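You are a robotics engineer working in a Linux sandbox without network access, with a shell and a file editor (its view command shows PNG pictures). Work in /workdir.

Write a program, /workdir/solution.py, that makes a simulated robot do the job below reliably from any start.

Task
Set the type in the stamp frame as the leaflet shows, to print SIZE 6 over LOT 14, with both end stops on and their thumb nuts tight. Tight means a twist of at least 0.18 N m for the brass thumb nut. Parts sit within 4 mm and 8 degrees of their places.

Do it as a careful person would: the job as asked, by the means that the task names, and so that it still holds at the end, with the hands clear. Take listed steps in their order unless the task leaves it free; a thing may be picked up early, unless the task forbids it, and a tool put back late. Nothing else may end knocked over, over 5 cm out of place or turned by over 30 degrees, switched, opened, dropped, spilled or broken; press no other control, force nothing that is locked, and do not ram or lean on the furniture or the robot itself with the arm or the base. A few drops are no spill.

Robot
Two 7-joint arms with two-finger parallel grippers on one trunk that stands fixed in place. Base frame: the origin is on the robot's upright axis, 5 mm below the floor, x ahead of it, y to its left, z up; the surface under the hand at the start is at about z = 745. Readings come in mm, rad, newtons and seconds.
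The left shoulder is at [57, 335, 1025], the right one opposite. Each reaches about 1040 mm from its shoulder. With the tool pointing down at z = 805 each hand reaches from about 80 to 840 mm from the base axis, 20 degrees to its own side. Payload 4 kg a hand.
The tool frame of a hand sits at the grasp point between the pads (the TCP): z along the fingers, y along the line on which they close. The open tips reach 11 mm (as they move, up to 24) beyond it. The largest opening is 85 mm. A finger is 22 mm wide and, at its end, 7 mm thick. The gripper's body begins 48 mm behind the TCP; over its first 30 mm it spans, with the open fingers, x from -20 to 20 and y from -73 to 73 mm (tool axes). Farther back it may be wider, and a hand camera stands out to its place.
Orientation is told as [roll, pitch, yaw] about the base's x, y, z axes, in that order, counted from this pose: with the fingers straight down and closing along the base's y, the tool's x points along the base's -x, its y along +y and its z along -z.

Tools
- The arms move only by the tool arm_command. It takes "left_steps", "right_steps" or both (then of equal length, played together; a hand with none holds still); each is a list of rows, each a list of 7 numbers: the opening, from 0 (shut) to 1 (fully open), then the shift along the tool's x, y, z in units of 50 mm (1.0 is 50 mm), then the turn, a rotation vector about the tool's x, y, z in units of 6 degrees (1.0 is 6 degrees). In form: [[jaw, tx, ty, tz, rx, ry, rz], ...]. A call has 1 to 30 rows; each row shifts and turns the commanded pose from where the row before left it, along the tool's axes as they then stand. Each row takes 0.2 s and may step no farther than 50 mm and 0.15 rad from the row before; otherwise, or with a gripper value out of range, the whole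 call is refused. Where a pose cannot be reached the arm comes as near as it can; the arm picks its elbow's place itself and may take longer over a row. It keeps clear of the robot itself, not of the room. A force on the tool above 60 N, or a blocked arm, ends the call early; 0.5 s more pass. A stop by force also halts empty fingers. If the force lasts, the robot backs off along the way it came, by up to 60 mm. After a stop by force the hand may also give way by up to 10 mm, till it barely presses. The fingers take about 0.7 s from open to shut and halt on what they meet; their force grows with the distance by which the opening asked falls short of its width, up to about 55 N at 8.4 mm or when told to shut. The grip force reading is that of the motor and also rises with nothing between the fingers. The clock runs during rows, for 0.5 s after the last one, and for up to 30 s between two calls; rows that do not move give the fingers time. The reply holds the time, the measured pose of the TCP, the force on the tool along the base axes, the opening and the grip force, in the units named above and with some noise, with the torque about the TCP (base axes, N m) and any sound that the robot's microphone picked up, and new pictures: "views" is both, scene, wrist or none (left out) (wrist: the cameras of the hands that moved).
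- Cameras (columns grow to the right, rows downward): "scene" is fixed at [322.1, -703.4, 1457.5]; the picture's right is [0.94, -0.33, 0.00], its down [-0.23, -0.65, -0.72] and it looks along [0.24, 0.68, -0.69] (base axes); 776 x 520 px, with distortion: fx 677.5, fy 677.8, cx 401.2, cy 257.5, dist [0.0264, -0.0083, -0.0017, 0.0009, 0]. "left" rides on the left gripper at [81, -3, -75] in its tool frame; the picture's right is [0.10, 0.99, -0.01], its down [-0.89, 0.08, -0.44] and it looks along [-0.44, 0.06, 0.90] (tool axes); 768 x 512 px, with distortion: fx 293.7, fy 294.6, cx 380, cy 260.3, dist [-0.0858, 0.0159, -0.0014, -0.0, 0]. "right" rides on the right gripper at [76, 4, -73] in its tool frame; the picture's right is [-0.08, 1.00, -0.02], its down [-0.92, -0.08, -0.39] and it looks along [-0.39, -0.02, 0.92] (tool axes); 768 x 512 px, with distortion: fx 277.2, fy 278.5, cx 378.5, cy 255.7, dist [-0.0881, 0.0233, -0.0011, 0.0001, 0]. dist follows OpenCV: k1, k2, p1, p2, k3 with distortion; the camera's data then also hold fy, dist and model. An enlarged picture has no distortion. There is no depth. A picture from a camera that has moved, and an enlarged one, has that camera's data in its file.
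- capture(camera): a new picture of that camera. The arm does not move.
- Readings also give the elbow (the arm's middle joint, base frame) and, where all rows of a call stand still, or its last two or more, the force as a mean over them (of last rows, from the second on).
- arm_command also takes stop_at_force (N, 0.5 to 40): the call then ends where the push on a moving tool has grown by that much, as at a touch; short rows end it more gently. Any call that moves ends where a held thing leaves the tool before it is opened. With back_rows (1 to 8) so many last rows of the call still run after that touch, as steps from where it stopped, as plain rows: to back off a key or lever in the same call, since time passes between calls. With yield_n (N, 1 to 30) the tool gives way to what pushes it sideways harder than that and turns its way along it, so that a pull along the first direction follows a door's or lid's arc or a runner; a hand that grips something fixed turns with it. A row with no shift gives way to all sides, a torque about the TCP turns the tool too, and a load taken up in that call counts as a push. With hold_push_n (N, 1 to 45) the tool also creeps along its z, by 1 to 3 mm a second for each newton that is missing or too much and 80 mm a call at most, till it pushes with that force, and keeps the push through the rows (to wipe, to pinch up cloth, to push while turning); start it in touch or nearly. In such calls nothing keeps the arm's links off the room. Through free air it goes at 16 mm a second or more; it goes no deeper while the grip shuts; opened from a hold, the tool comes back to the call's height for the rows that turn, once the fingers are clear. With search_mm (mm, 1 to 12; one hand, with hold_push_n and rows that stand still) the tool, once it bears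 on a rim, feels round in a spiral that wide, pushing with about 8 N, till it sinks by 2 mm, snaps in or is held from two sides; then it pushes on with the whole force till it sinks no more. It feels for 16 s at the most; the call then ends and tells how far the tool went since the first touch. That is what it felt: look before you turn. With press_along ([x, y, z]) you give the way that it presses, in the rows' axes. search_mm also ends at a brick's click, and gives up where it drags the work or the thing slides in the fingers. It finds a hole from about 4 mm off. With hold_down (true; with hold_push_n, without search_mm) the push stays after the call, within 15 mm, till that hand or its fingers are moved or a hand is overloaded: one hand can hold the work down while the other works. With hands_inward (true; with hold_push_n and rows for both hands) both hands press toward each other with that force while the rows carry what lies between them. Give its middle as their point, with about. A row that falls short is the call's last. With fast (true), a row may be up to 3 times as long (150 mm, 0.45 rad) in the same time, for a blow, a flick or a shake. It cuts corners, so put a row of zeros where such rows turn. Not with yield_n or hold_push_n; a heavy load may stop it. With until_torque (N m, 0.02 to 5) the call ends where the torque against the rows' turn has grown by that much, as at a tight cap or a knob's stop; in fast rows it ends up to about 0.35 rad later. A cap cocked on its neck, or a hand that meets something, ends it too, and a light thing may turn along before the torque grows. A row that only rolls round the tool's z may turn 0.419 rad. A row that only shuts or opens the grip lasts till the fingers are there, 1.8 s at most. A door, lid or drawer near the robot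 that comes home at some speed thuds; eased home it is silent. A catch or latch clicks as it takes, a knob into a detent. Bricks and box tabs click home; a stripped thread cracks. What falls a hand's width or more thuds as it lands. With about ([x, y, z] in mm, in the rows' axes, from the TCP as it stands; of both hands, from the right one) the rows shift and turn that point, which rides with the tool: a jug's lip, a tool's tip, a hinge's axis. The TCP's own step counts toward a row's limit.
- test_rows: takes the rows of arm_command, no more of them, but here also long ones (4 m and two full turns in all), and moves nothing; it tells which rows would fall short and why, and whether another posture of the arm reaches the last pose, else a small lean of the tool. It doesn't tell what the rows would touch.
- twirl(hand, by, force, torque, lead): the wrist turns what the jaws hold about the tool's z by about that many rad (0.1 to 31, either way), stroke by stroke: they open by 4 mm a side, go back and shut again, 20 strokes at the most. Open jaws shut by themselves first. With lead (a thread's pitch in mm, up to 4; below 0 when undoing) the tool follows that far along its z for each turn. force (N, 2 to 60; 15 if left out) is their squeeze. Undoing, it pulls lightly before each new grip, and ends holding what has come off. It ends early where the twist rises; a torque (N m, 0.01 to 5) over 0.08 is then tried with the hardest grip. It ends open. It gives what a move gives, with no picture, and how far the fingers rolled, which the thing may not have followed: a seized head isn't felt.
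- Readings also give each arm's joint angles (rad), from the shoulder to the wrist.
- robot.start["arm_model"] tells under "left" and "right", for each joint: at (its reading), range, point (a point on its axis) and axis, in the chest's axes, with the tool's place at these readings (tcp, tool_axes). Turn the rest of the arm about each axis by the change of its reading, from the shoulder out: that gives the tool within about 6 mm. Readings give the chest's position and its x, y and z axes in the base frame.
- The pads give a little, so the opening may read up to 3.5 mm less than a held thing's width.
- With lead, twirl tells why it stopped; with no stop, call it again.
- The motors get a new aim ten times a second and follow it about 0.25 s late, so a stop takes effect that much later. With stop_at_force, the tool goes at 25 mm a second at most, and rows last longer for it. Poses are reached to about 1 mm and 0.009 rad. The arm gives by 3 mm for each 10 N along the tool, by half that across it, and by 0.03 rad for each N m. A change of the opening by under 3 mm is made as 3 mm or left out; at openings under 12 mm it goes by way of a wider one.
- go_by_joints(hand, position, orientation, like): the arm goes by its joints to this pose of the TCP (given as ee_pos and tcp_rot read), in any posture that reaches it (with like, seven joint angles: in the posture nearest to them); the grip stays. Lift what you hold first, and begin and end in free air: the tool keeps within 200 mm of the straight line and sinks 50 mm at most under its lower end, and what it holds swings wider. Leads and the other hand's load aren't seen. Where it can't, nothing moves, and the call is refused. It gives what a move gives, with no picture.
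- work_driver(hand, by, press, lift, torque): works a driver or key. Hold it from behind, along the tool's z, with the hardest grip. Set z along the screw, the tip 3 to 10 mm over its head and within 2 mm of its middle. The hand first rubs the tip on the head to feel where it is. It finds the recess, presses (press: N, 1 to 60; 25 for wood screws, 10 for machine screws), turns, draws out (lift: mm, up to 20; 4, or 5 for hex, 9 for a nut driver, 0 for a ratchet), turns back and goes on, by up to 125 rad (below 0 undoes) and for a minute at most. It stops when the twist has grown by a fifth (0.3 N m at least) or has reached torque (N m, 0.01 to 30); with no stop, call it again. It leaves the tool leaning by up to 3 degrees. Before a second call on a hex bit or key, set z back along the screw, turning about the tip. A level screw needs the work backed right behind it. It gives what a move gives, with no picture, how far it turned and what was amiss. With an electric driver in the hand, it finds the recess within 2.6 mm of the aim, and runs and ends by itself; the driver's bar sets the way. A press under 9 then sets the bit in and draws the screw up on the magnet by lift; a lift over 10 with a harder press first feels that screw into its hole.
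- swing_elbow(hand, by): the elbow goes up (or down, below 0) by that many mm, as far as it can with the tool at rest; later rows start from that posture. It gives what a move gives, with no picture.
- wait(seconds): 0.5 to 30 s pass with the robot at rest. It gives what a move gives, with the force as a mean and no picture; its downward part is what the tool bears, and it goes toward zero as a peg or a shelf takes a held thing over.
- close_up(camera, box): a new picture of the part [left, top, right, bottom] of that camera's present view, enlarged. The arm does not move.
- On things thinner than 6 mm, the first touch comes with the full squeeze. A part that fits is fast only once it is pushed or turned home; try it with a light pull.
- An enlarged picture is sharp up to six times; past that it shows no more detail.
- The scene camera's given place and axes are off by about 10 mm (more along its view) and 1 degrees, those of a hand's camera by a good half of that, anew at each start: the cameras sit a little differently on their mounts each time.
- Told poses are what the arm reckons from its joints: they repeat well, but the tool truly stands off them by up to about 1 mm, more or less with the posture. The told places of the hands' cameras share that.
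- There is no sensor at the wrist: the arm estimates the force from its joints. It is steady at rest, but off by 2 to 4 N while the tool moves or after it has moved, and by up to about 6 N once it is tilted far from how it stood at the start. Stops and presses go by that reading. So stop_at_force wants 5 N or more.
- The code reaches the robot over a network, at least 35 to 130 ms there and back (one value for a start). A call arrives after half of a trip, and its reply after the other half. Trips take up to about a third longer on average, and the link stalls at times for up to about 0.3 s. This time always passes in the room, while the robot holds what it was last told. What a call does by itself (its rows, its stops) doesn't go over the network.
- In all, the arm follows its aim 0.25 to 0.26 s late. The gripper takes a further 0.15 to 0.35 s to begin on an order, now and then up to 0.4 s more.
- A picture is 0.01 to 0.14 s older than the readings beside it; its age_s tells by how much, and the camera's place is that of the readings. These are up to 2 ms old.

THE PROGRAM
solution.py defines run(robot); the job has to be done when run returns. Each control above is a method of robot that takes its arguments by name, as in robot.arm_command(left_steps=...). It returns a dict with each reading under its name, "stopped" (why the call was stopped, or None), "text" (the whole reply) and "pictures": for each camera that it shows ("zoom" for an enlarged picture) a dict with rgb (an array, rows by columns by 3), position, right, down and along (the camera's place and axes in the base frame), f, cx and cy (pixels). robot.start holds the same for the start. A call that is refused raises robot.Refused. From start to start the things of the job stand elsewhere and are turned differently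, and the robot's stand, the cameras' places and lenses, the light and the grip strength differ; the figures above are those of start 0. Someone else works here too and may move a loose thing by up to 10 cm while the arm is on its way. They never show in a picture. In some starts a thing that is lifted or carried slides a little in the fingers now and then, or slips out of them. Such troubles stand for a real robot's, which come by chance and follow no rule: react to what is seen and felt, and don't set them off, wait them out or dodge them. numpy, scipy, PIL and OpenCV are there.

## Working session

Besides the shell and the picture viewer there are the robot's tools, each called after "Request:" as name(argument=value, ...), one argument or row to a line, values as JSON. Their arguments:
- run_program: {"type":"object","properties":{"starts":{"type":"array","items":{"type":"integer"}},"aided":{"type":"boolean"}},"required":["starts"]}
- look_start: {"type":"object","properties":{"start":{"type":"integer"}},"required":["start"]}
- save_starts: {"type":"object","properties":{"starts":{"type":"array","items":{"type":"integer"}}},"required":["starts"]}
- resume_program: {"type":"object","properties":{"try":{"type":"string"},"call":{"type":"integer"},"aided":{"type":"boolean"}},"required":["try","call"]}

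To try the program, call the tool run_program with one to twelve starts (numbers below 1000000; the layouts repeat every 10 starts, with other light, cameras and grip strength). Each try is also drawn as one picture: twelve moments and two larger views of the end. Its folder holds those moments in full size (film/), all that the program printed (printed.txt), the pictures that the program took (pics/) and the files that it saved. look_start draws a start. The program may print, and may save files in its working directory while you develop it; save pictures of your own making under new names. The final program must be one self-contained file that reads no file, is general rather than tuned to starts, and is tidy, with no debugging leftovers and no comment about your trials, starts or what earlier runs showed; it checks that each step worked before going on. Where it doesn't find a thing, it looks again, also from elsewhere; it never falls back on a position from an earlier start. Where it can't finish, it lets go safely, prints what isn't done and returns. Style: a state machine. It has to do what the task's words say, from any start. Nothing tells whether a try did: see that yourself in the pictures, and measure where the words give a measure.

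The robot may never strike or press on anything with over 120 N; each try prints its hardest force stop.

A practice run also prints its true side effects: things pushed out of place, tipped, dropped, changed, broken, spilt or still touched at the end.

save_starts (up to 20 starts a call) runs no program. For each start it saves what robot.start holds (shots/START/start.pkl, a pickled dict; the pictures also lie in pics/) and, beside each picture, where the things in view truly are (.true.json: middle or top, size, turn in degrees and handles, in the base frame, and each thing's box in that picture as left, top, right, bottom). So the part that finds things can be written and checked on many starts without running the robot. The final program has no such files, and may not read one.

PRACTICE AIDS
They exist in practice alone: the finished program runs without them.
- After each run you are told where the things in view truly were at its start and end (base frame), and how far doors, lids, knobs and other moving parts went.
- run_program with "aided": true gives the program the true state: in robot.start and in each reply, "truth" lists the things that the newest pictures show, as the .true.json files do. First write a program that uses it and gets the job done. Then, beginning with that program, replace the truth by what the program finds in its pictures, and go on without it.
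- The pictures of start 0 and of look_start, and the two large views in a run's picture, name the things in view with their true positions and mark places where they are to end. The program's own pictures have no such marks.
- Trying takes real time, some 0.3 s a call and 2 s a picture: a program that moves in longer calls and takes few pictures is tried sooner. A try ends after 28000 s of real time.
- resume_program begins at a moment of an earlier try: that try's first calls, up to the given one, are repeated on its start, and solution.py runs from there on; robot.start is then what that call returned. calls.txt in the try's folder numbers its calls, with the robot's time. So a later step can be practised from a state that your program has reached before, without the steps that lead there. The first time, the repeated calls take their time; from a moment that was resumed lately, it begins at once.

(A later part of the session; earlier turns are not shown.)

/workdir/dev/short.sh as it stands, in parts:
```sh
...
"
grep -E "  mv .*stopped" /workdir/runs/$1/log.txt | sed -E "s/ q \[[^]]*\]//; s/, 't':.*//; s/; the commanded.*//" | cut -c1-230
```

Request:
run_program(
  starts=[30,31,32,33,34,35,36,37,38,39],
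  aided=true,
)

```text
start 30: the program ran to its end; ended at 1013 s after 502 calls; force stops 0; side effects: none; picture: runs/020_start30/film.png
truly, at the start (base frame, mm): stamp frame middle [558.0, 12.0, 770.0], turned -88.0 degrees; letter s block middle [678.0, -339.0, 765.0], turned 113.0 degrees; letter i block middle [456.0, 116.0, 757.0], turned 155.0 degrees; letter z block middle [433.0, 49.0, 757.0], turned 27.0 degrees; letter e block middle [799.0, 149.0, 757.0], turned 173.0 degrees; wide spacer middle [836.0, 228.0, 755.0], turned 87.0 degrees; figure six block middle [411.0, -153.0, 757.0], turned 68.0 degrees; letter l block middle [737.0, 110.0, 765.0], turned -10.0 degrees; letter o block middle [689.0, -36.0, 757.0], turned 147.0 degrees; letter t block middle [699.0, 39.0, 757.0], turned -177.0 degrees; narrow spacer middle [746.0, -15.0, 755.0], turned 106.0 degrees; figure one block middle [711.0, 269.0, 765.0], turned 42.0 degrees; figure four block middle [444.0, -46.0, 757.0], turned -81.0 degrees; end stop middle [775.0, 281.0, 762.0], turned 8.0 degrees; end stop middle [497.0, -342.0, 755.0], turned -90.0 degrees; brass thumb nut middle [751.0, 182.0, 758.0], turned -99.0 degrees
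truly, at the end (base frame, mm): stamp frame middle [558.0, 12.0, 770.0], turned -87.0 degrees; letter s block middle [592.0, -54.0, 772.0], turned 93.0 degrees; letter i block middle [592.0, -38.0, 772.0], turned 93.0 degrees; letter z block middle [591.0, -22.0, 772.0], turned 93.0 degrees; letter e block middle [590.0, -1.0, 772.0], turned -87.0 degrees; wide spacer middle [589.0, 20.0, 770.0], turned -87.0 degrees; figure six block middle [588.0, 44.0, 772.0], turned -87.0 degrees; letter l block middle [529.0, -58.0, 772.0], turned -87.0 degrees; letter o block middle [528.0, -37.0, 772.0], turned 93.0 degrees; letter t block middle [527.0, -12.0, 772.0], turned -87.0 degrees; narrow spacer middle [526.0, 6.0, 770.0], turned 93.0 degrees; figure one block middle [526.0, 21.0, 772.0], turned -87.0 degrees; figure four block middle [525.0, 41.0, 772.0], turned -88.0 degrees; end stop middle [524.0, 72.0, 770.0], turned -87.0 degrees; end stop middle [587.0, 75.0, 770.0], turned -88.0 degrees; brass thumb nut middle [523.0, 72.0, 786.0], turned -138.0 degrees
SIZE 6 over LOT 14 is set and both nuts are tight.

start 31: the program ran to its end; ended at 928 s after 470 calls; force stops 0; side effects: none; picture: runs/020_start31/film.png
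truly, at the start (base frame, mm): stamp frame middle [544.0, -19.0, 770.0], turned -90.0 degrees; letter s block middle [876.0, -205.0, 757.0], turned -65.0 degrees; letter i block middle [650.0, 3.0, 757.0], turned 33.0 degrees; letter z block middle [739.0, -162.0, 765.0], turned -13.0 degrees; letter e block middle [697.0, 232.0, 765.0], turned 92.0 degrees; wide spacer middle [618.0, 315.0, 763.0], turned 52.0 degrees; figure six block middle [715.0, 38.0, 757.0], turned 5.0 degrees; letter l block middle [657.0, 85.0, 757.0], turned -24.0 degrees; letter o block middle [494.0, 184.0, 757.0], turned -157.0 degrees; letter t block middle [582.0, 155.0, 762.0], turned -54.0 degrees; narrow spacer middle [652.0, -62.0, 755.0], turned 12.0 degrees; figure one block middle [694.0, 315.0, 765.0], turned -88.0 degrees; figure four block middle [769.0, -251.0, 765.0], turned -64.0 degrees; end stop middle [771.0, 161.0, 763.0], turned 127.0 degrees; end stop middle [537.0, -328.0, 755.0], turned -177.0 degrees; brass thumb nut middle [662.0, 309.0, 759.0], turned -36.0 degrees
truly, at the end (base frame, mm): stamp frame middle [542.0, -20.0, 770.0], turned -92.0 degrees; letter s block middle [572.0, -90.0, 773.0], turned -92.0 degrees; letter i block middle [573.0, -74.0, 773.0], turned -92.0 degrees; letter z block middle [573.0, -56.0, 773.0], turned -92.0 degrees; letter e block middle [574.0, -35.0, 773.0], turned -92.0 degrees; wide spacer middle [574.0, -13.0, 771.0], turned -92.0 degrees; figure six block middle [575.0, 12.0, 773.0], turned -92.0 degrees; letter l block middle [507.0, -90.0, 773.0], turned -92.0 degrees; letter o block middle [508.0, -67.0, 773.0], turned -92.0 degrees; letter t block middle [509.0, -42.0, 773.0], turned -91.0 degrees; narrow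 spacer middle [509.0, -23.0, 771.0], turned 89.0 degrees; figure one block middle [510.0, -8.0, 773.0], turned -91.0 degrees; figure four block middle [510.0, 13.0, 773.0], turned -92.0 degrees; end stop middle [511.0, 45.0, 771.0], turned 88.0 degrees; end stop middle [576.0, 43.0, 771.0], turned -92.0 degrees; brass thumb nut middle [576.0, 43.0, 788.0], turned -51.0 degrees
SIZE 6 over LOT 14 is set and both nuts are tight.

start 32: the program ran to its end; ended at 1198 s after 599 calls; force stops 0; side effects: none; picture: runs/020_start32/film.png
truly, at the start (base frame, mm): stamp frame middle [519.0, 59.0, 759.0], turned -157.0 degrees; letter s block middle [731.0, 83.0, 745.0], turned -89.0 degrees; letter i block middle [548.0, -170.0, 753.0], turned -155.0 degrees; letter z block middle [714.0, -80.0, 753.0], turned -56.0 degrees; letter e block middle [739.0, 264.0, 753.0], turned -38.0 degrees; wide spacer middle [455.0, 194.0, 743.0], turned -82.0 degrees; figure six block middle [679.0, 107.0, 745.0], turned -145.0 degrees; letter l block middle [506.0, 322.0, 745.0], turned -65.0 degrees; letter o block middle [628.0, -232.0, 753.0], turned 76.0 degrees; letter t block middle [752.0, 137.0, 745.0], turned 67.0 degrees; narrow spacer middle [762.0, 33.0, 743.0], turned 26.0 degrees; figure one block middle [703.0, 360.0, 753.0], turned -134.0 degrees; figure four block middle [848.0, -215.0, 745.0], turned 176.0 degrees; end stop middle [712.0, 9.0, 743.0], turned 79.0 degrees; end stop middle [410.0, -286.0, 743.0], turned -7.0 degrees; brass thumb nut middle [372.0, 236.0, 739.0], turned -17.0 degrees
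truly, at the end (base frame, mm): stamp frame middle [519.0, 59.0, 759.0], turned -157.0 degrees; letter s block middle [468.0, 1.0, 761.0], turned -157.0 degrees; letter i block middle [483.0, 8.0, 761.0], turned -157.0 degrees; letter z block middle [499.0, 14.0, 761.0], turned 23.0 degrees; letter e block middle [518.0, 23.0, 761.0], turned -157.0 degrees; wide spacer middle [539.0, 32.0, 759.0], turned -157.0 degrees; figure six block middle [562.0, 41.0, 761.0], turned -157.0 degrees; letter l block middle [440.0, 61.0, 761.0], turned -157.0 degrees; letter o block middle [461.0, 70.0, 761.0], turned 23.0 degrees; letter t block middle [485.0, 80.0, 761.0], turned -157.0 degrees; narrow spacer middle [502.0, 88.0, 759.0], turned 23.0 degrees; figure one block middle [516.0, 94.0, 761.0], turned -157.0 degrees; figure four block middle [535.0, 102.0, 761.0], turned -157.0 degrees; end stop middle [592.0, 55.0, 759.0], turned 24.0 degrees; end stop middle [566.0, 115.0, 759.0], turned 23.0 degrees; brass thumb nut middle [565.0, 115.0, 776.0], turned 78.0 degrees
SIZE 6 over LOT 14 is set and both nuts are tight.

start 33: the program ran to its end; ended at 1026 s after 530 calls; force stops 0; side effects: none; picture: runs/020_start33/film.png
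truly, at the start (base frame, mm): stamp frame middle [593.0, 96.0, 767.0], turned -82.0 degrees; letter s block middle [725.0, 105.0, 754.0], turned -81.0 degrees; letter i block middle [729.0, -9.0, 754.0], turned 22.0 degrees; letter z block middle [584.0, -277.0, 754.0], turned 96.0 degrees; letter e block middle [600.0, 348.0, 762.0], turned 39.0 degrees; wide spacer middle [733.0, 52.0, 753.0], turned -89.0 degrees; figure six block middle [633.0, 240.0, 762.0], turned 67.0 degrees; letter l block middle [828.0, 364.0, 754.0], turned -58.0 degrees; letter o block middle [405.0, 20.0, 754.0], turned -140.0 degrees; letter t block middle [682.0, 374.0, 762.0], turned 88.0 degrees; narrow spacer middle [774.0, -180.0, 753.0], turned 110.0 degrees; figure one block middle [724.0, 154.0, 754.0], turned -176.0 degrees; figure four block middle [824.0, -195.0, 754.0], turned -7.0 degrees; end stop middle [430.0, 231.0, 753.0], turned -122.0 degrees; end stop middle [392.0, -48.0, 753.0], turned 158.0 degrees; brass thumb nut middle [526.0, 322.0, 756.0], turned 47.0 degrees
truly, at the end (base frame, mm): stamp frame middle [593.0, 96.0, 767.0], turned -83.0 degrees; letter s block middle [630.0, 35.0, 769.0], turned -83.0 degrees; letter i block middle [628.0, 50.0, 769.0], turned -83.0 degrees; letter z block middle [627.0, 66.0, 769.0], turned 97.0 degrees; letter e block middle [625.0, 85.0, 769.0], turned -83.0 degrees; wide spacer middle [622.0, 106.0, 767.0], turned -83.0 degrees; figure six block middle [619.0, 129.0, 769.0], turned -83.0 degrees; letter l block middle [570.0, 26.0, 769.0], turned -83.0 degrees; letter o block middle [568.0, 47.0, 769.0], turned -83.0 degrees; letter t block middle [565.0, 71.0, 769.0], turned -83.0 degrees; narrow spacer middle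 [563.0, 88.0, 767.0], turned 97.0 degrees; figure one block middle [561.0, 102.0, 769.0], turned -83.0 degrees; figure four block middle [559.0, 121.0, 769.0], turned -83.0 degrees; end stop middle [555.0, 151.0, 767.0], turned -84.0 degrees; end stop middle [616.0, 157.0, 767.0], turned -84.0 degrees; brass thumb nut middle [556.0, 151.0, 783.0], turned -92.0 degrees
SIZE 6 over LOT 14 is set and both nuts are tight.

start 34: the program ran to its end; ended at 1027 s after 509 calls; force stops 0; side effects: none; picture: runs/020_start34/film.png
truly, at the start (base frame, mm): stamp frame middle [507.0, 45.0, 759.0], turned -93.0 degrees; letter s block middle [798.0, -64.0, 746.0], turned 170.0 degrees; letter i block middle [639.0, -62.0, 746.0], turned -102.0 degrees; letter z block middle [702.0, -331.0, 746.0], turned -63.0 degrees; letter e block middle [577.0, 292.0, 746.0], turned -38.0 degrees; wide spacer middle [658.0, 21.0, 744.0], turned -5.0 degrees; figure six block middle [792.0, 3.0, 746.0], turned 12.0 degrees; letter l block middle [808.0, 217.0, 754.0], turned 178.0 degrees; letter o block middle [527.0, -316.0, 746.0], turned -23.0 degrees; letter t block middle [621.0, 185.0, 754.0], turned 93.0 degrees; narrow spacer middle [723.0, -40.0, 744.0], turned -47.0 degrees; figure one block middle [523.0, -137.0, 746.0], turned -157.0 degrees; figure four block middle [762.0, -182.0, 754.0], turned -89.0 degrees; end stop middle [670.0, 311.0, 752.0], turned 101.0 degrees; end stop middle [737.0, 61.0, 744.0], turned 67.0 degrees; brass thumb nut middle [709.0, 346.0, 741.0], turned -3.0 degrees
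truly, at the end (base frame, mm): stamp frame middle [507.0, 45.0, 759.0], turned -93.0 degrees; letter s block middle [537.0, -27.0, 762.0], turned -93.0 degrees; letter i block middle [538.0, -11.0, 762.0], turned -93.0 degrees; letter z block middle [539.0, 7.0, 762.0], turned -93.0 degrees; letter e block middle [540.0, 28.0, 762.0], turned -93.0 degrees; wide spacer middle [541.0, 51.0, 760.0], turned -93.0 degrees; figure six block middle [543.0, 76.0, 762.0], turned -93.0 degrees; letter l block middle [471.0, -26.0, 762.0], turned -93.0 degrees; letter o block middle [472.0, -3.0, 762.0], turned -93.0 degrees; letter t block middle [473.0, 23.0, 762.0], turned -93.0 degrees; narrow spacer middle [474.0, 42.0, 760.0], turned -93.0 degrees; figure one block middle [475.0, 58.0, 762.0], turned -93.0 degrees; figure four block middle [476.0, 78.0, 762.0], turned -93.0 degrees; end stop middle [543.0, 107.0, 760.0], turned 88.0 degrees; end stop middle [478.0, 111.0, 760.0], turned 87.0 degrees; brass thumb nut middle [477.0, 111.0, 777.0], turned -86.0 degrees
SIZE 6 over LOT 14 is set and both nuts are tight.

start 35: the program ran to its end; ended at 1014 s after 502 calls; force stops 0; side effects: none; picture: runs/020_start35/film.png
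truly, at the start (base frame, mm): stamp frame middle [518.0, 16.0, 761.0], turned -30.0 degrees; letter s block middle [675.0, 8.0, 749.0], turned -54.0 degrees; letter i block middle [453.0, 155.0, 749.0], turned 92.0 degrees; letter z block middle [574.0, 127.0, 757.0], turned -66.0 degrees; letter e block middle [576.0, 198.0, 757.0], turned -28.0 degrees; wide spacer middle [664.0, -184.0, 755.0], turned 63.0 degrees; figure six block middle [711.0, 254.0, 757.0], turned -55.0 degrees; letter l block middle [781.0, -36.0, 749.0], turned -74.0 degrees; letter o block middle [565.0, -254.0, 754.0], turned 56.0 degrees; letter t block middle [717.0, 348.0, 749.0], turned -71.0 degrees; narrow spacer middle [631.0, -249.0, 755.0], turned -114.0 degrees; figure one block middle [820.0, 266.0, 749.0], turned -135.0 degrees; figure four block middle [533.0, -169.0, 749.0], turned -80.0 degrees; end stop middle [686.0, 187.0, 755.0], turned -112.0 degrees; end stop middle [728.0, -233.0, 755.0], turned 73.0 degrees; brass thumb nut middle [500.0, 245.0, 743.0], turned 27.0 degrees
truly, at the end (base frame, mm): stamp frame middle [518.0, 16.0, 761.0], turned -30.0 degrees; letter s block middle [587.0, 10.0, 763.0], turned -30.0 degrees; letter i block middle [574.0, 17.0, 763.0], turned 150.0 degrees; letter z block middle [561.0, 25.0, 763.0], turned -30.0 degrees; letter e block middle [544.0, 34.0, 763.0], turned -30.0 degrees; wide spacer middle [527.0, 45.0, 761.0], turned 150.0 degrees; figure six block middle [508.0, 55.0, 763.0], turned -30.0 degrees; letter l block middle [558.0, -41.0, 763.0], turned -30.0 degrees; letter o block middle [541.0, -31.0, 763.0], turned -30.0 degrees; letter t block middle [521.0, -19.0, 763.0], turned -30.0 degrees; narrow spacer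 middle [507.0, -11.0, 761.0], turned -30.0 degrees; figure one block middle [495.0, -4.0, 763.0], turned -30.0 degrees; figure four block middle [479.0, 5.0, 763.0], turned -30.0 degrees; end stop middle [485.0, 69.0, 761.0], turned -30.0 degrees; end stop middle [455.0, 20.0, 761.0], turned 149.0 degrees; brass thumb nut middle [455.0, 19.0, 776.0], turned -141.0 degrees
SIZE 6 over LOT 14 is set and both nuts are tight.

start 36: the program ran to its end; ended at 313 s after 124 calls; force stops 0; side effects: none; picture: runs/020_start36/film.png
truly, at the start (base frame, mm): stamp frame middle [541.0, 72.0, 761.0], turned -169.0 degrees; letter s block middle [842.0, -97.0, 746.0], turned 88.0 degrees; letter i block middle [615.0, -88.0, 757.0], turned 81.0 degrees; letter z block middle [743.0, -163.0, 757.0], turned -121.0 degrees; letter e block middle [524.0, 313.0, 748.0], turned -114.0 degrees; wide spacer middle [678.0, 419.0, 755.0], turned 99.0 degrees; figure six block middle [709.0, -316.0, 748.0], turned -40.0 degrees; letter l block middle [830.0, 380.0, 748.0], turned 10.0 degrees; letter o block middle [457.0, 231.0, 748.0], turned 2.0 degrees; letter t block middle [757.0, 421.0, 757.0], turned -20.0 degrees; narrow spacer middle [583.0, -37.0, 746.0], turned 9.0 degrees; figure one block middle [708.0, 110.0, 748.0], turned 165.0 degrees; figure four block middle [508.0, -197.0, 748.0], turned -34.0 degrees; end stop middle [424.0, 285.0, 746.0], turned -11.0 degrees; end stop middle [768.0, 133.0, 746.0], turned -26.0 degrees; brass thumb nut middle [614.0, 393.0, 750.0], turned 178.0 degrees
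truly, at the end (base frame, mm): stamp frame middle [541.0, 72.0, 761.0], turned -169.0 degrees; letter s block middle [842.0, -97.0, 746.0], turned 88.0 degrees; letter i block middle [615.0, -88.0, 757.0], turned 81.0 degrees; letter z block middle [743.0, -163.0, 757.0], turned -121.0 degrees; letter e block middle [524.0, 313.0, 748.0], turned -114.0 degrees; wide spacer middle [678.0, 419.0, 755.0], turned 99.0 degrees; figure six block middle [709.0, -316.0, 748.0], turned -40.0 degrees; letter l block middle [830.0, 380.0, 748.0], turned 10.0 degrees; letter o block middle [457.0, 231.0, 748.0], turned 2.0 degrees; letter t block middle [757.0, 421.0, 757.0], turned -20.0 degrees; narrow spacer middle [583.0, -37.0, 746.0], turned 9.0 degrees; figure one block middle [708.0, 110.0, 748.0], turned 165.0 degrees; figure four block middle [508.0, -197.0, 748.0], turned -34.0 degrees; end stop middle [424.0, 285.0, 746.0], turned -11.0 degrees; end stop middle [768.0, 133.0, 746.0], turned -26.0 degrees; brass thumb nut middle [614.0, 393.0, 750.0], turned 178.0 degrees
Not done: S, I, Z, E, wide spacer, 6, L, O, T, narrow spacer, 1, 4, end stop, end stop, thumb nut, thumb nut

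start 37: the program ran to its end; ended at 1094 s after 648 calls; force stops 0; side effects: none; picture: runs/020_start37/film.png
truly, at the start (base frame, mm): stamp frame middle [551.0, 63.0, 761.0], turned -86.0 degrees; letter s block middle [708.0, -12.0, 750.0], turned -61.0 degrees; letter i block middle [775.0, 142.0, 750.0], turned -10.0 degrees; letter z block middle [688.0, 312.0, 757.0], turned -136.0 degrees; letter e block middle [674.0, -74.0, 757.0], turned -113.0 degrees; wide spacer middle [721.0, 66.0, 748.0], turned 73.0 degrees; figure six block middle [453.0, -96.0, 750.0], turned 31.0 degrees; letter l block middle [411.0, 164.0, 750.0], turned -143.0 degrees; letter o block middle [783.0, -236.0, 750.0], turned -31.0 degrees; letter t block middle [523.0, 293.0, 750.0], turned -113.0 degrees; narrow spacer middle [764.0, -108.0, 748.0], turned 29.0 degrees; figure one block middle [737.0, 308.0, 757.0], turned -17.0 degrees; figure four block middle [507.0, -305.0, 750.0], turned -167.0 degrees; end stop middle [698.0, 203.0, 756.0], turned -1.0 degrees; end stop middle [449.0, 58.0, 748.0], turned -78.0 degrees; brass thumb nut middle [777.0, 254.0, 744.0], turned -83.0 degrees
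truly, at the end (base frame, mm): stamp frame middle [635.0, 44.0, 761.0], turned -126.0 degrees; letter s block middle [623.0, -22.0, 764.0], turned -126.0 degrees; letter i block middle [632.0, -11.0, 764.0], turned 54.0 degrees; letter z block middle [640.0, 2.0, 764.0], turned -126.0 degrees; letter e block middle [651.0, 17.0, 764.0], turned -126.0 degrees; wide spacer middle [663.0, 34.0, 762.0], turned 54.0 degrees; figure six block middle [676.0, 52.0, 764.0], turned -126.0 degrees; letter l block middle [575.0, 10.0, 764.0], turned -125.0 degrees; letter o block middle [586.0, 26.0, 764.0], turned 55.0 degrees; letter t block middle [599.0, 45.0, 764.0], turned -125.0 degrees; narrow spacer middle [609.0, 59.0, 762.0], turned -125.0 degrees; figure one block middle [618.0, 70.0, 764.0], turned -126.0 degrees; figure four block middle [628.0, 85.0, 764.0], turned -126.0 degrees; end stop middle [691.0, 72.0, 762.0], turned -126.0 degrees; end stop middle [644.0, 107.0, 762.0], turned -125.0 degrees; brass thumb nut middle [577.0, 120.0, 744.0], turned -64.0 degrees
Not done: thumb nut, thumb nut

start 38: the program ran to its end; ended at 1050 s after 518 calls; force stops 0; side effects: none; picture: runs/020_start38/film.png
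truly, at the start (base frame, mm): stamp frame middle [578.0, 139.0, 763.0], turned -73.0 degrees; letter s block middle [575.0, -138.0, 759.0], turned -162.0 degrees; letter i block middle [772.0, 63.0, 751.0], turned -168.0 degrees; letter z block middle [723.0, -247.0, 751.0], turned -19.0 degrees; letter e block middle [705.0, 199.0, 751.0], turned 17.0 degrees; wide spacer middle [523.0, 320.0, 752.0], turned 28.0 degrees; figure six block middle [444.0, -109.0, 751.0], turned 49.0 degrees; letter l block middle [648.0, 348.0, 759.0], turned -33.0 degrees; letter o block middle [525.0, -44.0, 751.0], turned -169.0 degrees; letter t block middle [717.0, 140.0, 751.0], turned -147.0 degrees; narrow spacer middle [836.0, -211.0, 749.0], turned 100.0 degrees; figure one block middle [783.0, 183.0, 751.0], turned -134.0 degrees; figure four block middle [723.0, -145.0, 759.0], turned 14.0 degrees; end stop middle [700.0, 381.0, 757.0], turned 35.0 degrees; end stop middle [856.0, -143.0, 749.0], turned -176.0 degrees; brass thumb nut middle [582.0, 440.0, 753.0], turned 123.0 degrees
truly, at the end (base frame, mm): stamp frame middle [574.0, 139.0, 763.0], turned -70.0 degrees; letter s block middle [625.0, 88.0, 766.0], turned -70.0 degrees; letter i block middle [620.0, 103.0, 766.0], turned -70.0 degrees; letter z block middle [614.0, 118.0, 766.0], turned 110.0 degrees; letter e block middle [608.0, 137.0, 766.0], turned -70.0 degrees; wide spacer middle [601.0, 157.0, 764.0], turned -70.0 degrees; figure six block middle [593.0, 178.0, 766.0], turned -70.0 degrees; letter l block middle [568.0, 66.0, 766.0], turned -70.0 degrees; letter o block middle [560.0, 86.0, 766.0], turned -70.0 degrees; letter t block middle [552.0, 109.0, 766.0], turned -70.0 degrees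; narrow spacer middle [546.0, 125.0, 764.0], turned 110.0 degrees; figure one block middle [542.0, 138.0, 766.0], turned -70.0 degrees; figure four block middle [535.0, 157.0, 766.0], turned -70.0 degrees; end stop middle [583.0, 205.0, 764.0], turned -71.0 degrees; end stop middle [525.0, 185.0, 764.0], turned -70.0 degrees; brass thumb nut middle [525.0, 185.0, 780.0], turned -72.0 degrees
SIZE 6 over LOT 14 is set and both nuts are tight.

start 39: the program ran to its end; ended at 980 s after 498 calls; force stops 0; side effects: none; picture: runs/020_start39/film.png
truly, at the start (base frame, mm): stamp frame middle [479.0, 57.0, 754.0], turned -178.0 degrees; letter s block middle [643.0, -53.0, 750.0], turned 80.0 degrees; letter i block middle [647.0, 138.0, 742.0], turned -25.0 degrees; letter z block middle [711.0, 107.0, 742.0], turned 31.0 degrees; letter e block middle [763.0, 341.0, 750.0], turned 22.0 degrees; wide spacer middle [816.0, 340.0, 746.0], turned 25.0 degrees; figure six block middle [838.0, -218.0, 742.0], turned 173.0 degrees; letter l block middle [614.0, 65.0, 742.0], turned 153.0 degrees; letter o block middle [449.0, 200.0, 742.0], turned -161.0 degrees; letter t block middle [721.0, 45.0, 742.0], turned -171.0 degrees; narrow spacer middle [787.0, -281.0, 740.0], turned 169.0 degrees; figure one block middle [655.0, -1.0, 742.0], turned 88.0 degrees; figure four block middle [432.0, -218.0, 742.0], turned -108.0 degrees; end stop middle [629.0, 393.0, 748.0], turned 2.0 degrees; end stop middle [436.0, -153.0, 740.0], turned 118.0 degrees; brass thumb nut middle [741.0, 233.0, 744.0], turned 152.0 degrees
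truly, at the end (base frame, mm): stamp frame middle [479.0, 57.0, 754.0], turned -178.0 degrees; letter s block middle [415.0, 23.0, 757.0], turned -178.0 degrees; letter i block middle [430.0, 24.0, 757.0], turned 2.0 degrees; letter z block middle [447.0, 24.0, 757.0], turned 2.0 degrees; letter e block middle [466.0, 25.0, 757.0], turned -178.0 degrees; wide spacer middle [487.0, 26.0, 755.0], turned 2.0 degrees; figure six block middle [511.0, 27.0, 757.0], turned -178.0 degrees; letter l block middle [411.0, 85.0, 757.0], turned -178.0 degrees; letter o block middle [432.0, 86.0, 757.0], turned -178.0 degrees; letter t block middle [456.0, 86.0, 757.0], turned -178.0 degrees; narrow spacer middle [474.0, 87.0, 755.0], turned -178.0 degrees; figure one block middle [488.0, 87.0, 757.0], turned -178.0 degrees; figure four block middle [508.0, 88.0, 757.0], turned -178.0 degrees; end stop middle [540.0, 28.0, 755.0], turned 3.0 degrees; end stop middle [537.0, 90.0, 755.0], turned -178.0 degrees; brass thumb nut middle [538.0, 90.0, 771.0], turned -46.0 degrees
SIZE 6 over LOT 14 is set and both nuts are tight.
```

```bash
cd /workdir; sh dev/short.sh 020_start36 | cut -c1-260; grep -E "faces|MAKE_ROOM|RETIRE|plan" runs/020_start36/log.txt | head -40; grep pool runs/020_start36/log.txt | head -2 | cut -c1-1500
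```

```text
0 #0 SURVEY None pool [L,0.99,[828,380,757],1.0,6,0.98,[709,-317,748],1.0,thum NONE
219 #14 SURVEY None FRAME0.48 pool [L,0.96,[830,379,755],1.0,6,0.95,[709,-317,748],1.0,4,0. NONE
330 #28 SURVEY None FRAME0.5 pool [4,0.99,[508,-198,748],1.0,6,0.93,[709,-317,748],1.0,Z,0 NONE
441 #42 SURVEY None FRAME0.49 pool [L,0.98,[831,382,754],1.0,6,0.96,[709,-317,748],1.0,4,0. NONE
528 #56 SURVEY None
528 #56 RETIRE None
  96 #14   faces thumb nut [0.49 0.22 0.2 ]
 219 #14   faces O [0.34 0.19 0.06]
 280 #28   faces thumb nut [0.4  0.21 0.2 ]
 329 #28   faces T [0.34 0.35 0.22]
 330 #28   faces O [0.27 0.25 0.21]
 330 #28   faces thumb nut [0.27 0.25 0.23]
 390 #42   faces thumb nut [0.46 0.42 0.36]
 439 #42   faces narrow spacer [0.42 0.32 0.17]
 440 #42   faces E [0.37 0.37 0.29]
 499 #56   faces thumb nut [0.38 0.32 0.21]
 527 #56   faces thumb nut [0.29 0.27 0.18]
 528 #56 RETIRE None
 219 #14 pool [('L', 0.99, array([828, 380, 757]), 1.0), ('6', 0.98, array([ 709, -317,  748]), 1.0), ('thum', 0.88, array([ 649, -138,  751]), 1.0), ('end ', 0.88, array([422, 286, 755]), 1.0), ('4', 0.88, array([ 508, -198,  748]), 1.0), ('end ', 0.88, array([422, 286, 756]), 1.0), ('E', 0.84, array([524, 313, 757]), 1.0), ('O', 0.76, array([755, 418, 760]), -0.0), ('I', 0.74, array([615, -89, 756]), 1.0), ('I', 0.74, array([615, -89, 756]), 1.0), ('I', 0.74, array([615, -89, 756]), 1.0), ('Z', 0.73, array([ 743, -164,  757]), 1.0), ('Z', 0.73, array([ 743, -164,  756]), 1.0), ('Z', 0.72, array([ 743, -164,  756]), 1.0), ('Z', 0.72, array([ 743, -164,  756]), 1.0), ('1', 0.7, array([706, 111, 755]), 1.0), ('1', 0.7, array([706, 111, 755]), 1.0), ('end ', 0.69, array([767, 134, 754]), 1.0), ('end ', 0.69, array([767, 134, 754]), -1.0), ('end ', 0.69, array([767, 133, 755]), 1.0)] [False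, True, True, True, False, True, True, True, False, False, True, True, True, True, True, False]
 330 #28 pool [('L', 0.96, array([830, 379, 755]), 1.0), ('6', 0.95, array([ 709, -317,  748]), 1.0), ('4', 0.88, array([ 508, -198,  748]), 1.0), ('end ', 0.88, array([422, 286, 755]), 1.0), ('end ', 0.88, array([422, 286, 756]), 1.0), ('thum', 0.82, array([ 649, -138,  751]), 1.0), ('end ', 0.78, array([767, 133, 753]), 1.0), ('end ', 0.78, array([767, 133, 753]), -1.0), ('end ', 0.78, array([767, 132, 753]), 1.0), ('end ', 0.78, array([767, 132, 753]), 1.0), ('end ', 0.78, array([767, 132, 753]), -1.0), ('end ', 0.78, array([767, 132, 753]), 1.0), ('end ', 0.78, array([767, 133, 754]), 1.0), ('end ', 0.77, array([767, 133, 754]), 1.0), ('end ', 0.77, array([767, 132, 753]), 1.0), ('I', 0.74, array([615, -89, 756]), 1.0), ('E', 0.73, array([523, 314, 755]), 1.0), ('E', 0.73, array([523, 314, 755]), 1.0), ('I', 0.72, array([615, -89, 756]), 1.0), ('I', 0.69, array([615, -89, 757]), 1.0)] [False, True, True, True, False, True, True, True, True, False, True, True, True, True, True, True]
```

```bash
cd /workdir && sh dev/short.sh 020_start37 | cut -c1-300
```

```text
0 #0 SURVEY None pool [6,1.0,[453,-96,748],1.0,4,1.01,[506,-306,748],1.0,L,0.9
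98 #14 S L T 2.5 30.03 
135 #21 I L T 5.6 30.03  HELD 0.82 0.82 [0.6 -0.2 -2.4] [-0.003 0. -0.007] HELD 0.88 0.88 [-0.6 0.1 1.8] [-0.001 0.007 -0.006]
158 #28 Z L T 1.5 30.03 
180 #35 E R T 1.8 30.03 
203 #42 wide spacer R T 3.5 30.03 
222 #49 6 R T 1.3 30.03 
243 #56 L R T 1.3 30.03 
263 #63 O R T 2.3 30.03  w0.37
284 #70 T L T 1.3 30.03 
308 #77 narrow spacer R T 5.4 30.03 
328 #84 1 L T 2.3 30.03 
351 #91 4 R T 1.2 30.03 
375 #98 INSPECT 4
387 #102 end stop L T 1.3 30.03  way-0.001
413 #110 end stop L T 1.1 30.03  way0.02
418 #112 end stop L T 1.0 30.03 
438 #119 thumb nut L T 2.0 22.81  way[0.95 0.72] 1.0 w-1.01 z5.5 z5.4 tw(14.835) z2.2 z2.3 tw(13.265) z0.4 z0.4 tw(TQ 6.545) tw(TQ 0.716) FRAME0.33 CONF thumb nut 0.58 0.87 [-0. -0. 2.4] 0.0 FRAME0.32
674 #134 SEARCH thumb nut FRAME0.22
687 #139 SURVEY thumb nut FRAME0.19 CONF thumb nut 0.43 0.68 [-0. -0. 2.4] 0.0 pool [thum,0.88,[577,119,776],1.0,thum,0.86,[777,254,743],1.0 FRAME0.31
741 #154 SEARCH thumb nut FRAME0.24
754 #159 SURVEY thumb nut FRAME0.19 CONF thumb nut 0.49 0.73 [-0. -0. 1.5] 0.0 pool [thum,0.9,[777,254,744],1.0,thum,0.22,[484,92,767],1.0,t FRAME0.27
805 #174 SEARCH thumb nut FRAME0.22
818 #179 SURVEY thumb nut FRAME0.21 CONF thumb nut 0.46 0.7 [-0. -0. 1.6] 0.0 pool [thum,0.89,[777,254,744],1.0,thum,0.29,[623,469,754],1.0 FRAME0.25
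868 #194 SEARCH thumb nut FRAME0.23
881 #199 SURVEY thumb nut FRAME0.2 CONF thumb nut 0.43 0.64 [-0. -0. 1.6] 0.0 pool [thum,0.89,[777,254,744],1.0,thum,0.88,[577,119,776],1.0
926 #213 thumb nut L STAGE 1.6 22.81  way[0.89 0.71] 1.0
949 #216 SEARCH thumb nut pool [thum,0.24,[618,90,763],0.0,thum,0.24,[620,88,763],0.0,t NONE
970 #221 thumb nut L T 3.5 22.81  way[0.96 0.75] 1.0 FRAME0.17
1003 #231 thumb nut L T 1.8 22.81  FRAME0.17
1023 #238 thumb nut L T 1.4 22.81  w-1.41 FRAME0.19
1035 #242 RETIRE thumb nut
 949 #216   mv l 4 [689.9  59.6 843.4] err [ 0.4  0.6 -0.1] 0.002 F [-0.1 -0.4  0.3] w 0.0  {'stopped': 'stopped in row 4 (left hand): the held thing left the tool
 991 #228   mv l 11 [688.6  62.5 767.9] err [ 4.5 -3.5 40.2] 0.027 F [1.1 0.9 3.1] w 21.4 {'stop_at_force': 8.0} {'stopped': "stopped in row 3 (left hand): the force on the tool changed by as much as was asked
```

View /workdir/runs/020_start37/film.png

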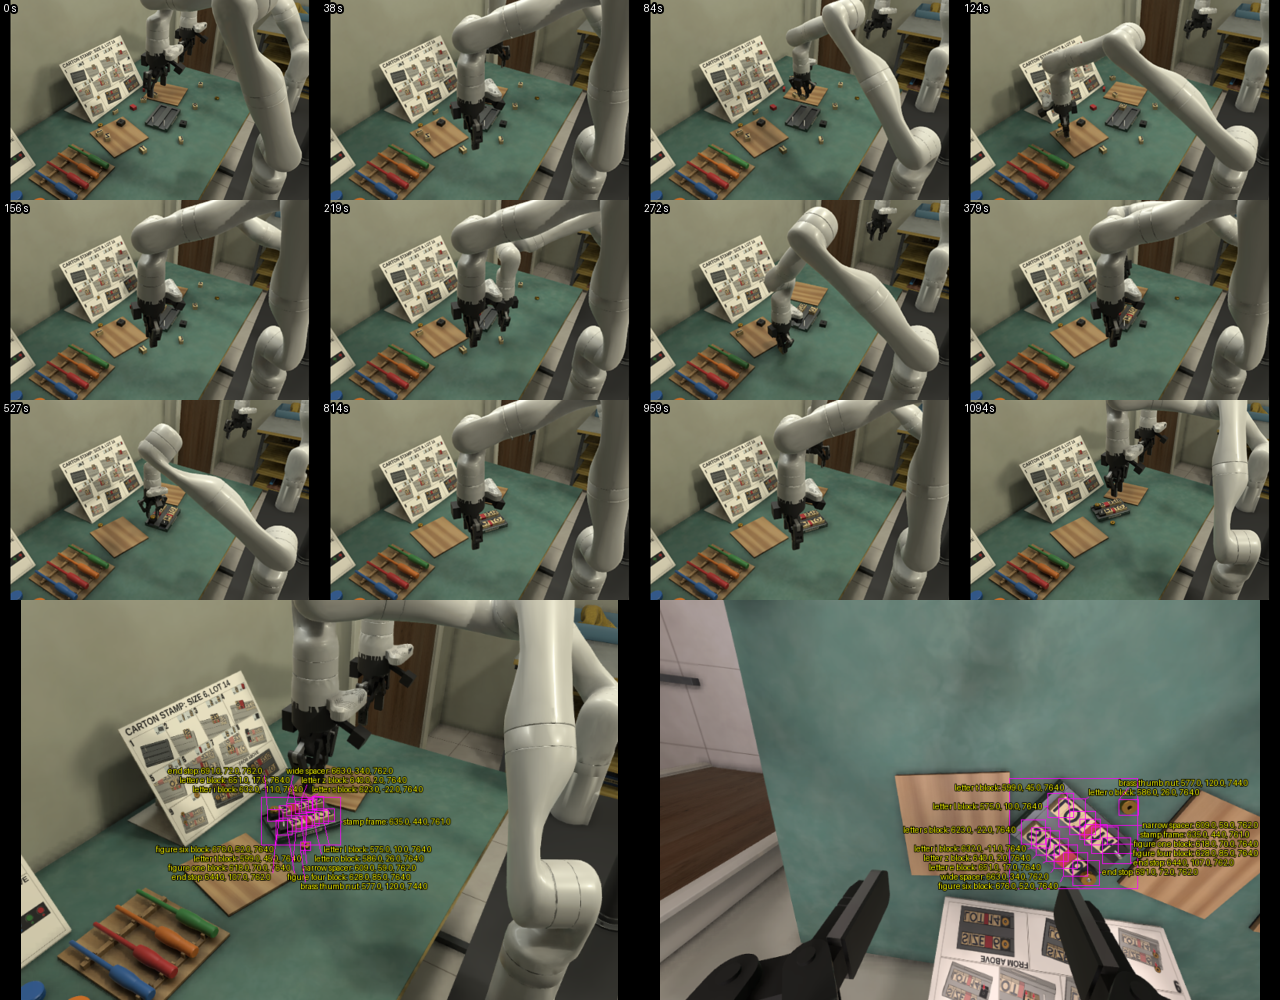

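```bash
cd /workdir && grep -E "twirl|^ *[0-9]+ #[0-9]+ frame" runs/020_start37/log.txt | cut -c1-520; echo; for s in 30 31 32 33 34 35 38 39; do echo == $s; grep -A3 -E "twirl" runs/020_start$s/log.txt | grep -E "twirl|  frame" | sed -E "s/'stopped': //; s/, 't':.*//" | cut -c1-260 | grep -A2 torque; done; cat dev/x_nut.py
```

```text
  42 #14 frame [550.4686701   62.98338146 737.47704877] 0.6380674282894904 0.9385905055209431
 521 #128   twirl [-0.1  0.6 -1.5] [-0.4  0.3 -1. ] {'t': 527.1, 'fingers rolled': 14.835, 'strokes': 6}
 586 #130   twirl [-0.2  0.7 -1.6] [ 0.2 -0.4 -0.6] {'t': 595.3, 'fingers rolled': 13.265, 'strokes': 5}
 642 #132   twirl [ 0.4  0.1 -0.6] [ 0.8  0.8 -0.1] {'stopped': 'the twist at the wrist rose to the torque asked for', 't': 650.9, 'fingers rolled': 6.545, 'strokes': 5}
 671 #132   twirl [ 0.7 -1.  -0.3] [-1.   0.  -0.9] {'stopped': 'the twist at the wrist rose to the torque asked for', 't': 666.5, 'fingers rolled': 0.716, 'strokes': 2}
 725 #153 frame [520.52063315  90.72539675 748.22443199] 0.40690026418725006 0.9385905055209431
 792 #173 frame [520.65687447  90.74789967 747.98319403] 0.40217683037623225 0.9385905055209431
 855 #193 frame [520.54139644  90.92722666 748.30549063] 0.4034538019376988 0.9385905055209431
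 916 #213 frame [520.47729931  90.924746   748.41802824] 0.3987337350837819 0.9385905055209431

== 30
 731 #144   twirl [-0.6  0.1  0.5] [0.9 0.9 0.7] {'the twist at the wrist rose to the torque asked for'
 744 #144   twirl [-0.6  0.2  0.7] [ 0.7 -0.1  1. ] {'the twist at the wrist rose to the torque asked for'
 745 #145   frame 0.88 [557.6  11.5 745.6] [-0.6  0.1 -0.3] 0.0
 839 #154   twirl [ 0.6 -0.1 -1.4] [-0.2 -0.1  0.1] {'t': 807.6, 'fingers rolled': 15.359, 'strokes': 6}
--
1012 #160   twirl [ 0.2 -0.9 -1. ] [-0.8 -0.1 -0.1] {'the twist at the wrist rose to the torque asked for'
1026 #160   twirl [ 0.2 -1.  -0.8] [ 0.9 -0.1 -0.6] {'the twist at the wrist rose to the torque asked for'
1028 #161   frame 0.81 [557.3  11.3 745.5] [ 0.2 -0.9  0.8] 0.003
== 31
 718 #136   twirl [0.5 0.1 0.6] [ 0.1 -1.   0.7] {'the twist at the wrist rose to the torque asked for'
 732 #136   twirl [0.6 0.2 0.9] [-1.  -1.  -1.7] {'the twist at the wrist rose to the torque asked for'
 734 #137   frame 0.83 [543.5 -19.2 744.7] [0.  0.3 0.1] 0.002
 830 #146   twirl [-0.4 -0.4 -2. ] [ 1.4  0.1 -1.3] {'t': 777.0, 'fingers rolled': 17.104, 'strokes': 6}
--
 946 #150   twirl [ 0.4  0.1 -1.1] [ 1.1 -1.4  1.1] {'the twist at the wrist rose to the torque asked for'
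 961 #150   twirl [ 0.5  0.6 -1.3] [ 0.7 -0.9  0.2] {'the twist at the wrist rose to the torque asked for'
 963 #151   frame 0.85 [541.  -20.  745.1] [-1.5 -0.4 -0.1] 0.035
== 32
 918 #177   twirl [ 0.3  0.9 -0.3] [-0.1  1.7  0.1] {'the twist at the wrist rose to the torque asked for'
 933 #177   twirl [ 0.3  1.1 -0.1] [-0.7 -0.9 -0.5] {'the twist at the wrist rose to the torque asked for'
 934 #178   frame 0.87 [518.8  59.2 732.1] [0.1 0.1 0.4] 0.0
1043 #187   twirl [ 0.4 -0.4 -1.9] [-1.   0.2  1. ] {'t': 989.0, 'fingers rolled': 13.439, 'strokes': 5}
--
1204 #193   twirl [-0.6 -0.5  0.7] [-0.1 -0.9 -1.2] {'the twist at the wrist rose to the torque asked for'
1218 #193   twirl [-0.7 -0.3  0.9] [-1.   0.   0.5] {'the twist at the wrist rose to the torque asked for'
1219 #194   frame 0.77 [519.1  59.3 732.1] [-1.1 -0.2  0.5] 0.001
== 33
 753 #158   twirl [ 0.1 -0.1 -0.3] [-0.3  0.3 -1. ] {'the twist at the wrist rose to the torque asked for'
 768 #158   twirl [ 0.3 -0.1 -0.2] [-1.2 -0.1 -0.8] {'the twist at the wrist rose to the torque asked for'
 769 #159   frame 0.81 [592.3  96.  742.2] [-0.5  0.1 -0.2] 0.006
 868 #168   twirl [ 1.2 -0.1 -1.4] [-0.3  0.8 -1.7] {'t': 871.6, 'fingers rolled': 14.835, 'strokes': 6}
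--
 995 #172   twirl [-0.2  0.8  0.1] [ 1.1  0.  -0.1] {'the twist at the wrist rose to the torque asked for'
1011 #172   twirl [0.1 1.  0.4] [-1.6 -0.1 -0.5] {'the twist at the wrist rose to the torque asked for'
1013 #173   frame 0.82 [592.4  95.1 742.7] [-0.5 -0.1 -0.2] 0.013
== 34
 727 #149   twirl [ 0.6  0.2 -1.6] [-2.   0.9 -0.1] {'the twist at the wrist rose to the torque asked for'
 742 #149   twirl [ 0.5  0.2 -1.3] [-0.6  0.8 -1.2] {'the twist at the wrist rose to the torque asked for'
 743 #150   frame 0.7 [507.2  44.8 732.7] [ 0.4 -0.5 -0. ] 0.0
 830 #159   twirl [-0.3 -0.  -1.7] [0.4 1.9 1.1] {'t': 843.4, 'fingers rolled': 14.312, 'strokes': 6}
--
 973 #163   twirl [-0.2  0.4 -0.3] [0.  1.6 1.1] {'the twist at the wrist rose to the torque asked for'
 989 #163   twirl [-0.1  0.7 -0.5] [1.2 1.  1. ] {'the twist at the wrist rose to the torque asked for'
 990 #164   frame 0.83 [507.2  44.6 732.2] [0.  0.4 0.1] 0.002
== 35
 727 #148   twirl [-0.5  0.1 -0.6] [ 0.3  1.6 -0.1] {'the twist at the wrist rose to the torque asked for'
 741 #148   twirl [-0.5  0.1 -0.6] [0.2 2.4 1.7] {'the twist at the wrist rose to the torque asked for'
 743 #149   frame 0.8 [518.3  15.6 737.4] [ 0.1 -0.4  0.1] 0.004
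 839 #158   twirl [-0.7  0.7 -2.2] [-2.8  0.6 -0.1] {'t': 835.8, 'fingers rolled': 16.232, 'strokes': 6}
--
 999 #162   twirl [-0.6 -0.6 -1.2] [-2.5 -0.2 -0.9] {'the twist at the wrist rose to the torque asked for'
1018 #162   twirl [-0.4 -0.3 -1. ] [-0.9  0.6 -1.5] {'the twist at the wrist rose to the torque asked for'
1019 #163   frame 0.76 [518.2  16.1 736.8] [-0.  -0.1 -0.2] 0.003
== 38
 795 #147   twirl [-1.  1.  0.] [ 0.3 -0.5  0.7] {'the twist at the wrist rose to the torque asked for'
 808 #147   twirl [-4.3  0.9  0.3] [-0.1  0.1  1.2] {'the twist at the wrist rose to the torque asked for'
 810 #148   frame 0.78 [575.  137.7 739.2] [-2.8  1.4  0.6] 0.03
 911 #161   twirl [-0.7  0.2  0. ] [-0.1  0.2  0.4] {'t': 868.4, 'fingers rolled': 14.835, 'strokes': 6}
--
1059 #165   twirl [-0.1  0.3 -2. ] [0.3 0.  1. ] {'the twist at the wrist rose to the torque asked for'
1072 #165   twirl [-0.6 -0.1 -2.4] [-0.1 -0.1  0.6] {'the twist at the wrist rose to the torque asked for'
1073 #166   frame 0.87 [574.  137.7 738.8] [-0.5  0.6  0.6] 0.011
== 39
 714 #143   twirl [-0.2 -0.1  0.1] [ 0.3 -0.8  2.6] {'the twist at the wrist rose to the torque asked for'
 727 #143   twirl [-0.1 -0.2  0.2] [-0.3 -1.2  3.7] {'the twist at the wrist rose to the torque asked for'
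 729 #144   frame 0.72 [479.1  57.  729.8] [-0.5  0.3  0.2] 0.001
 827 #159   twirl [ 0.5 -0.2 -2.1] [ 0.3 -0.7  1.9] {'t': 811.8, 'fingers rolled': 13.265, 'strokes': 5}
--
 956 #163   twirl [-0.   0.3 -0.7] [-1.7  1.9  0.2] {'the twist at the wrist rose to the torque asked for'
 973 #163   twirl [ 0.1  0.3 -0.6] [-1.1 -1.2  1.6] {'the twist at the wrist rose to the torque asked for'
 974 #164   frame 0.84 [479.3  57.  729.3] [-0.   0.4 -0.5] 0.001
def run(robot):
    L,R=Arm(robot,'left'),Arm(robot,'right')
    import pickle
    out=[]
    for a in (L,R): a.mount,a.cast=np.eye(4),0
    def shot(a,p,r=20):
        v=a.look(); px=v.project(p+corners(-r*np.ones(3),r*np.ones(3))*0.7)
        box=np.clip([px.min(0),px.max(0)],0,v.size).ravel()
        z=robot.close_up(camera=a.name,box=[int(b) for b in box])['pictures']['zoom']
        out.append((z,a.name,a.pose,R.pose,R.width))
    p=np.array([562.1,-182.5,759.4])
    R.move(pose(p+(0,0,90),TOOL_DOWN),opening=36,rest=1)
    R.move(pose(p+(0,0,20.0),TOOL_DOWN),step=15,rest=1)
    R.set_opening(0)
    R.move(pose((540,-40,950),TOOL_DOWN),rest=1)
    shot(R,apply(R.pose,(0,0,20.0)))
    L.move(pose((540,160,930),turn(np.pi/2*Z)@TOOL_DOWN),rest=1)
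    L.move(pose((540,70,925),turn(-0.55*X)@turn(-np.pi/2*Z)@TOOL_DOWN),rest=1)
    for a in (-0.4,0.0,0.15,0.3,0.6,1.0):
        R.move(pose((540,-40,930),turn(a*X)@TOOL_DOWN@turn(np.pi/2*Z)),rest=1)
        shot(L,apply(R.pose,(0,0,20.0)),25)
    pickle.dump(out,open('nut.pkl','wb'))
```

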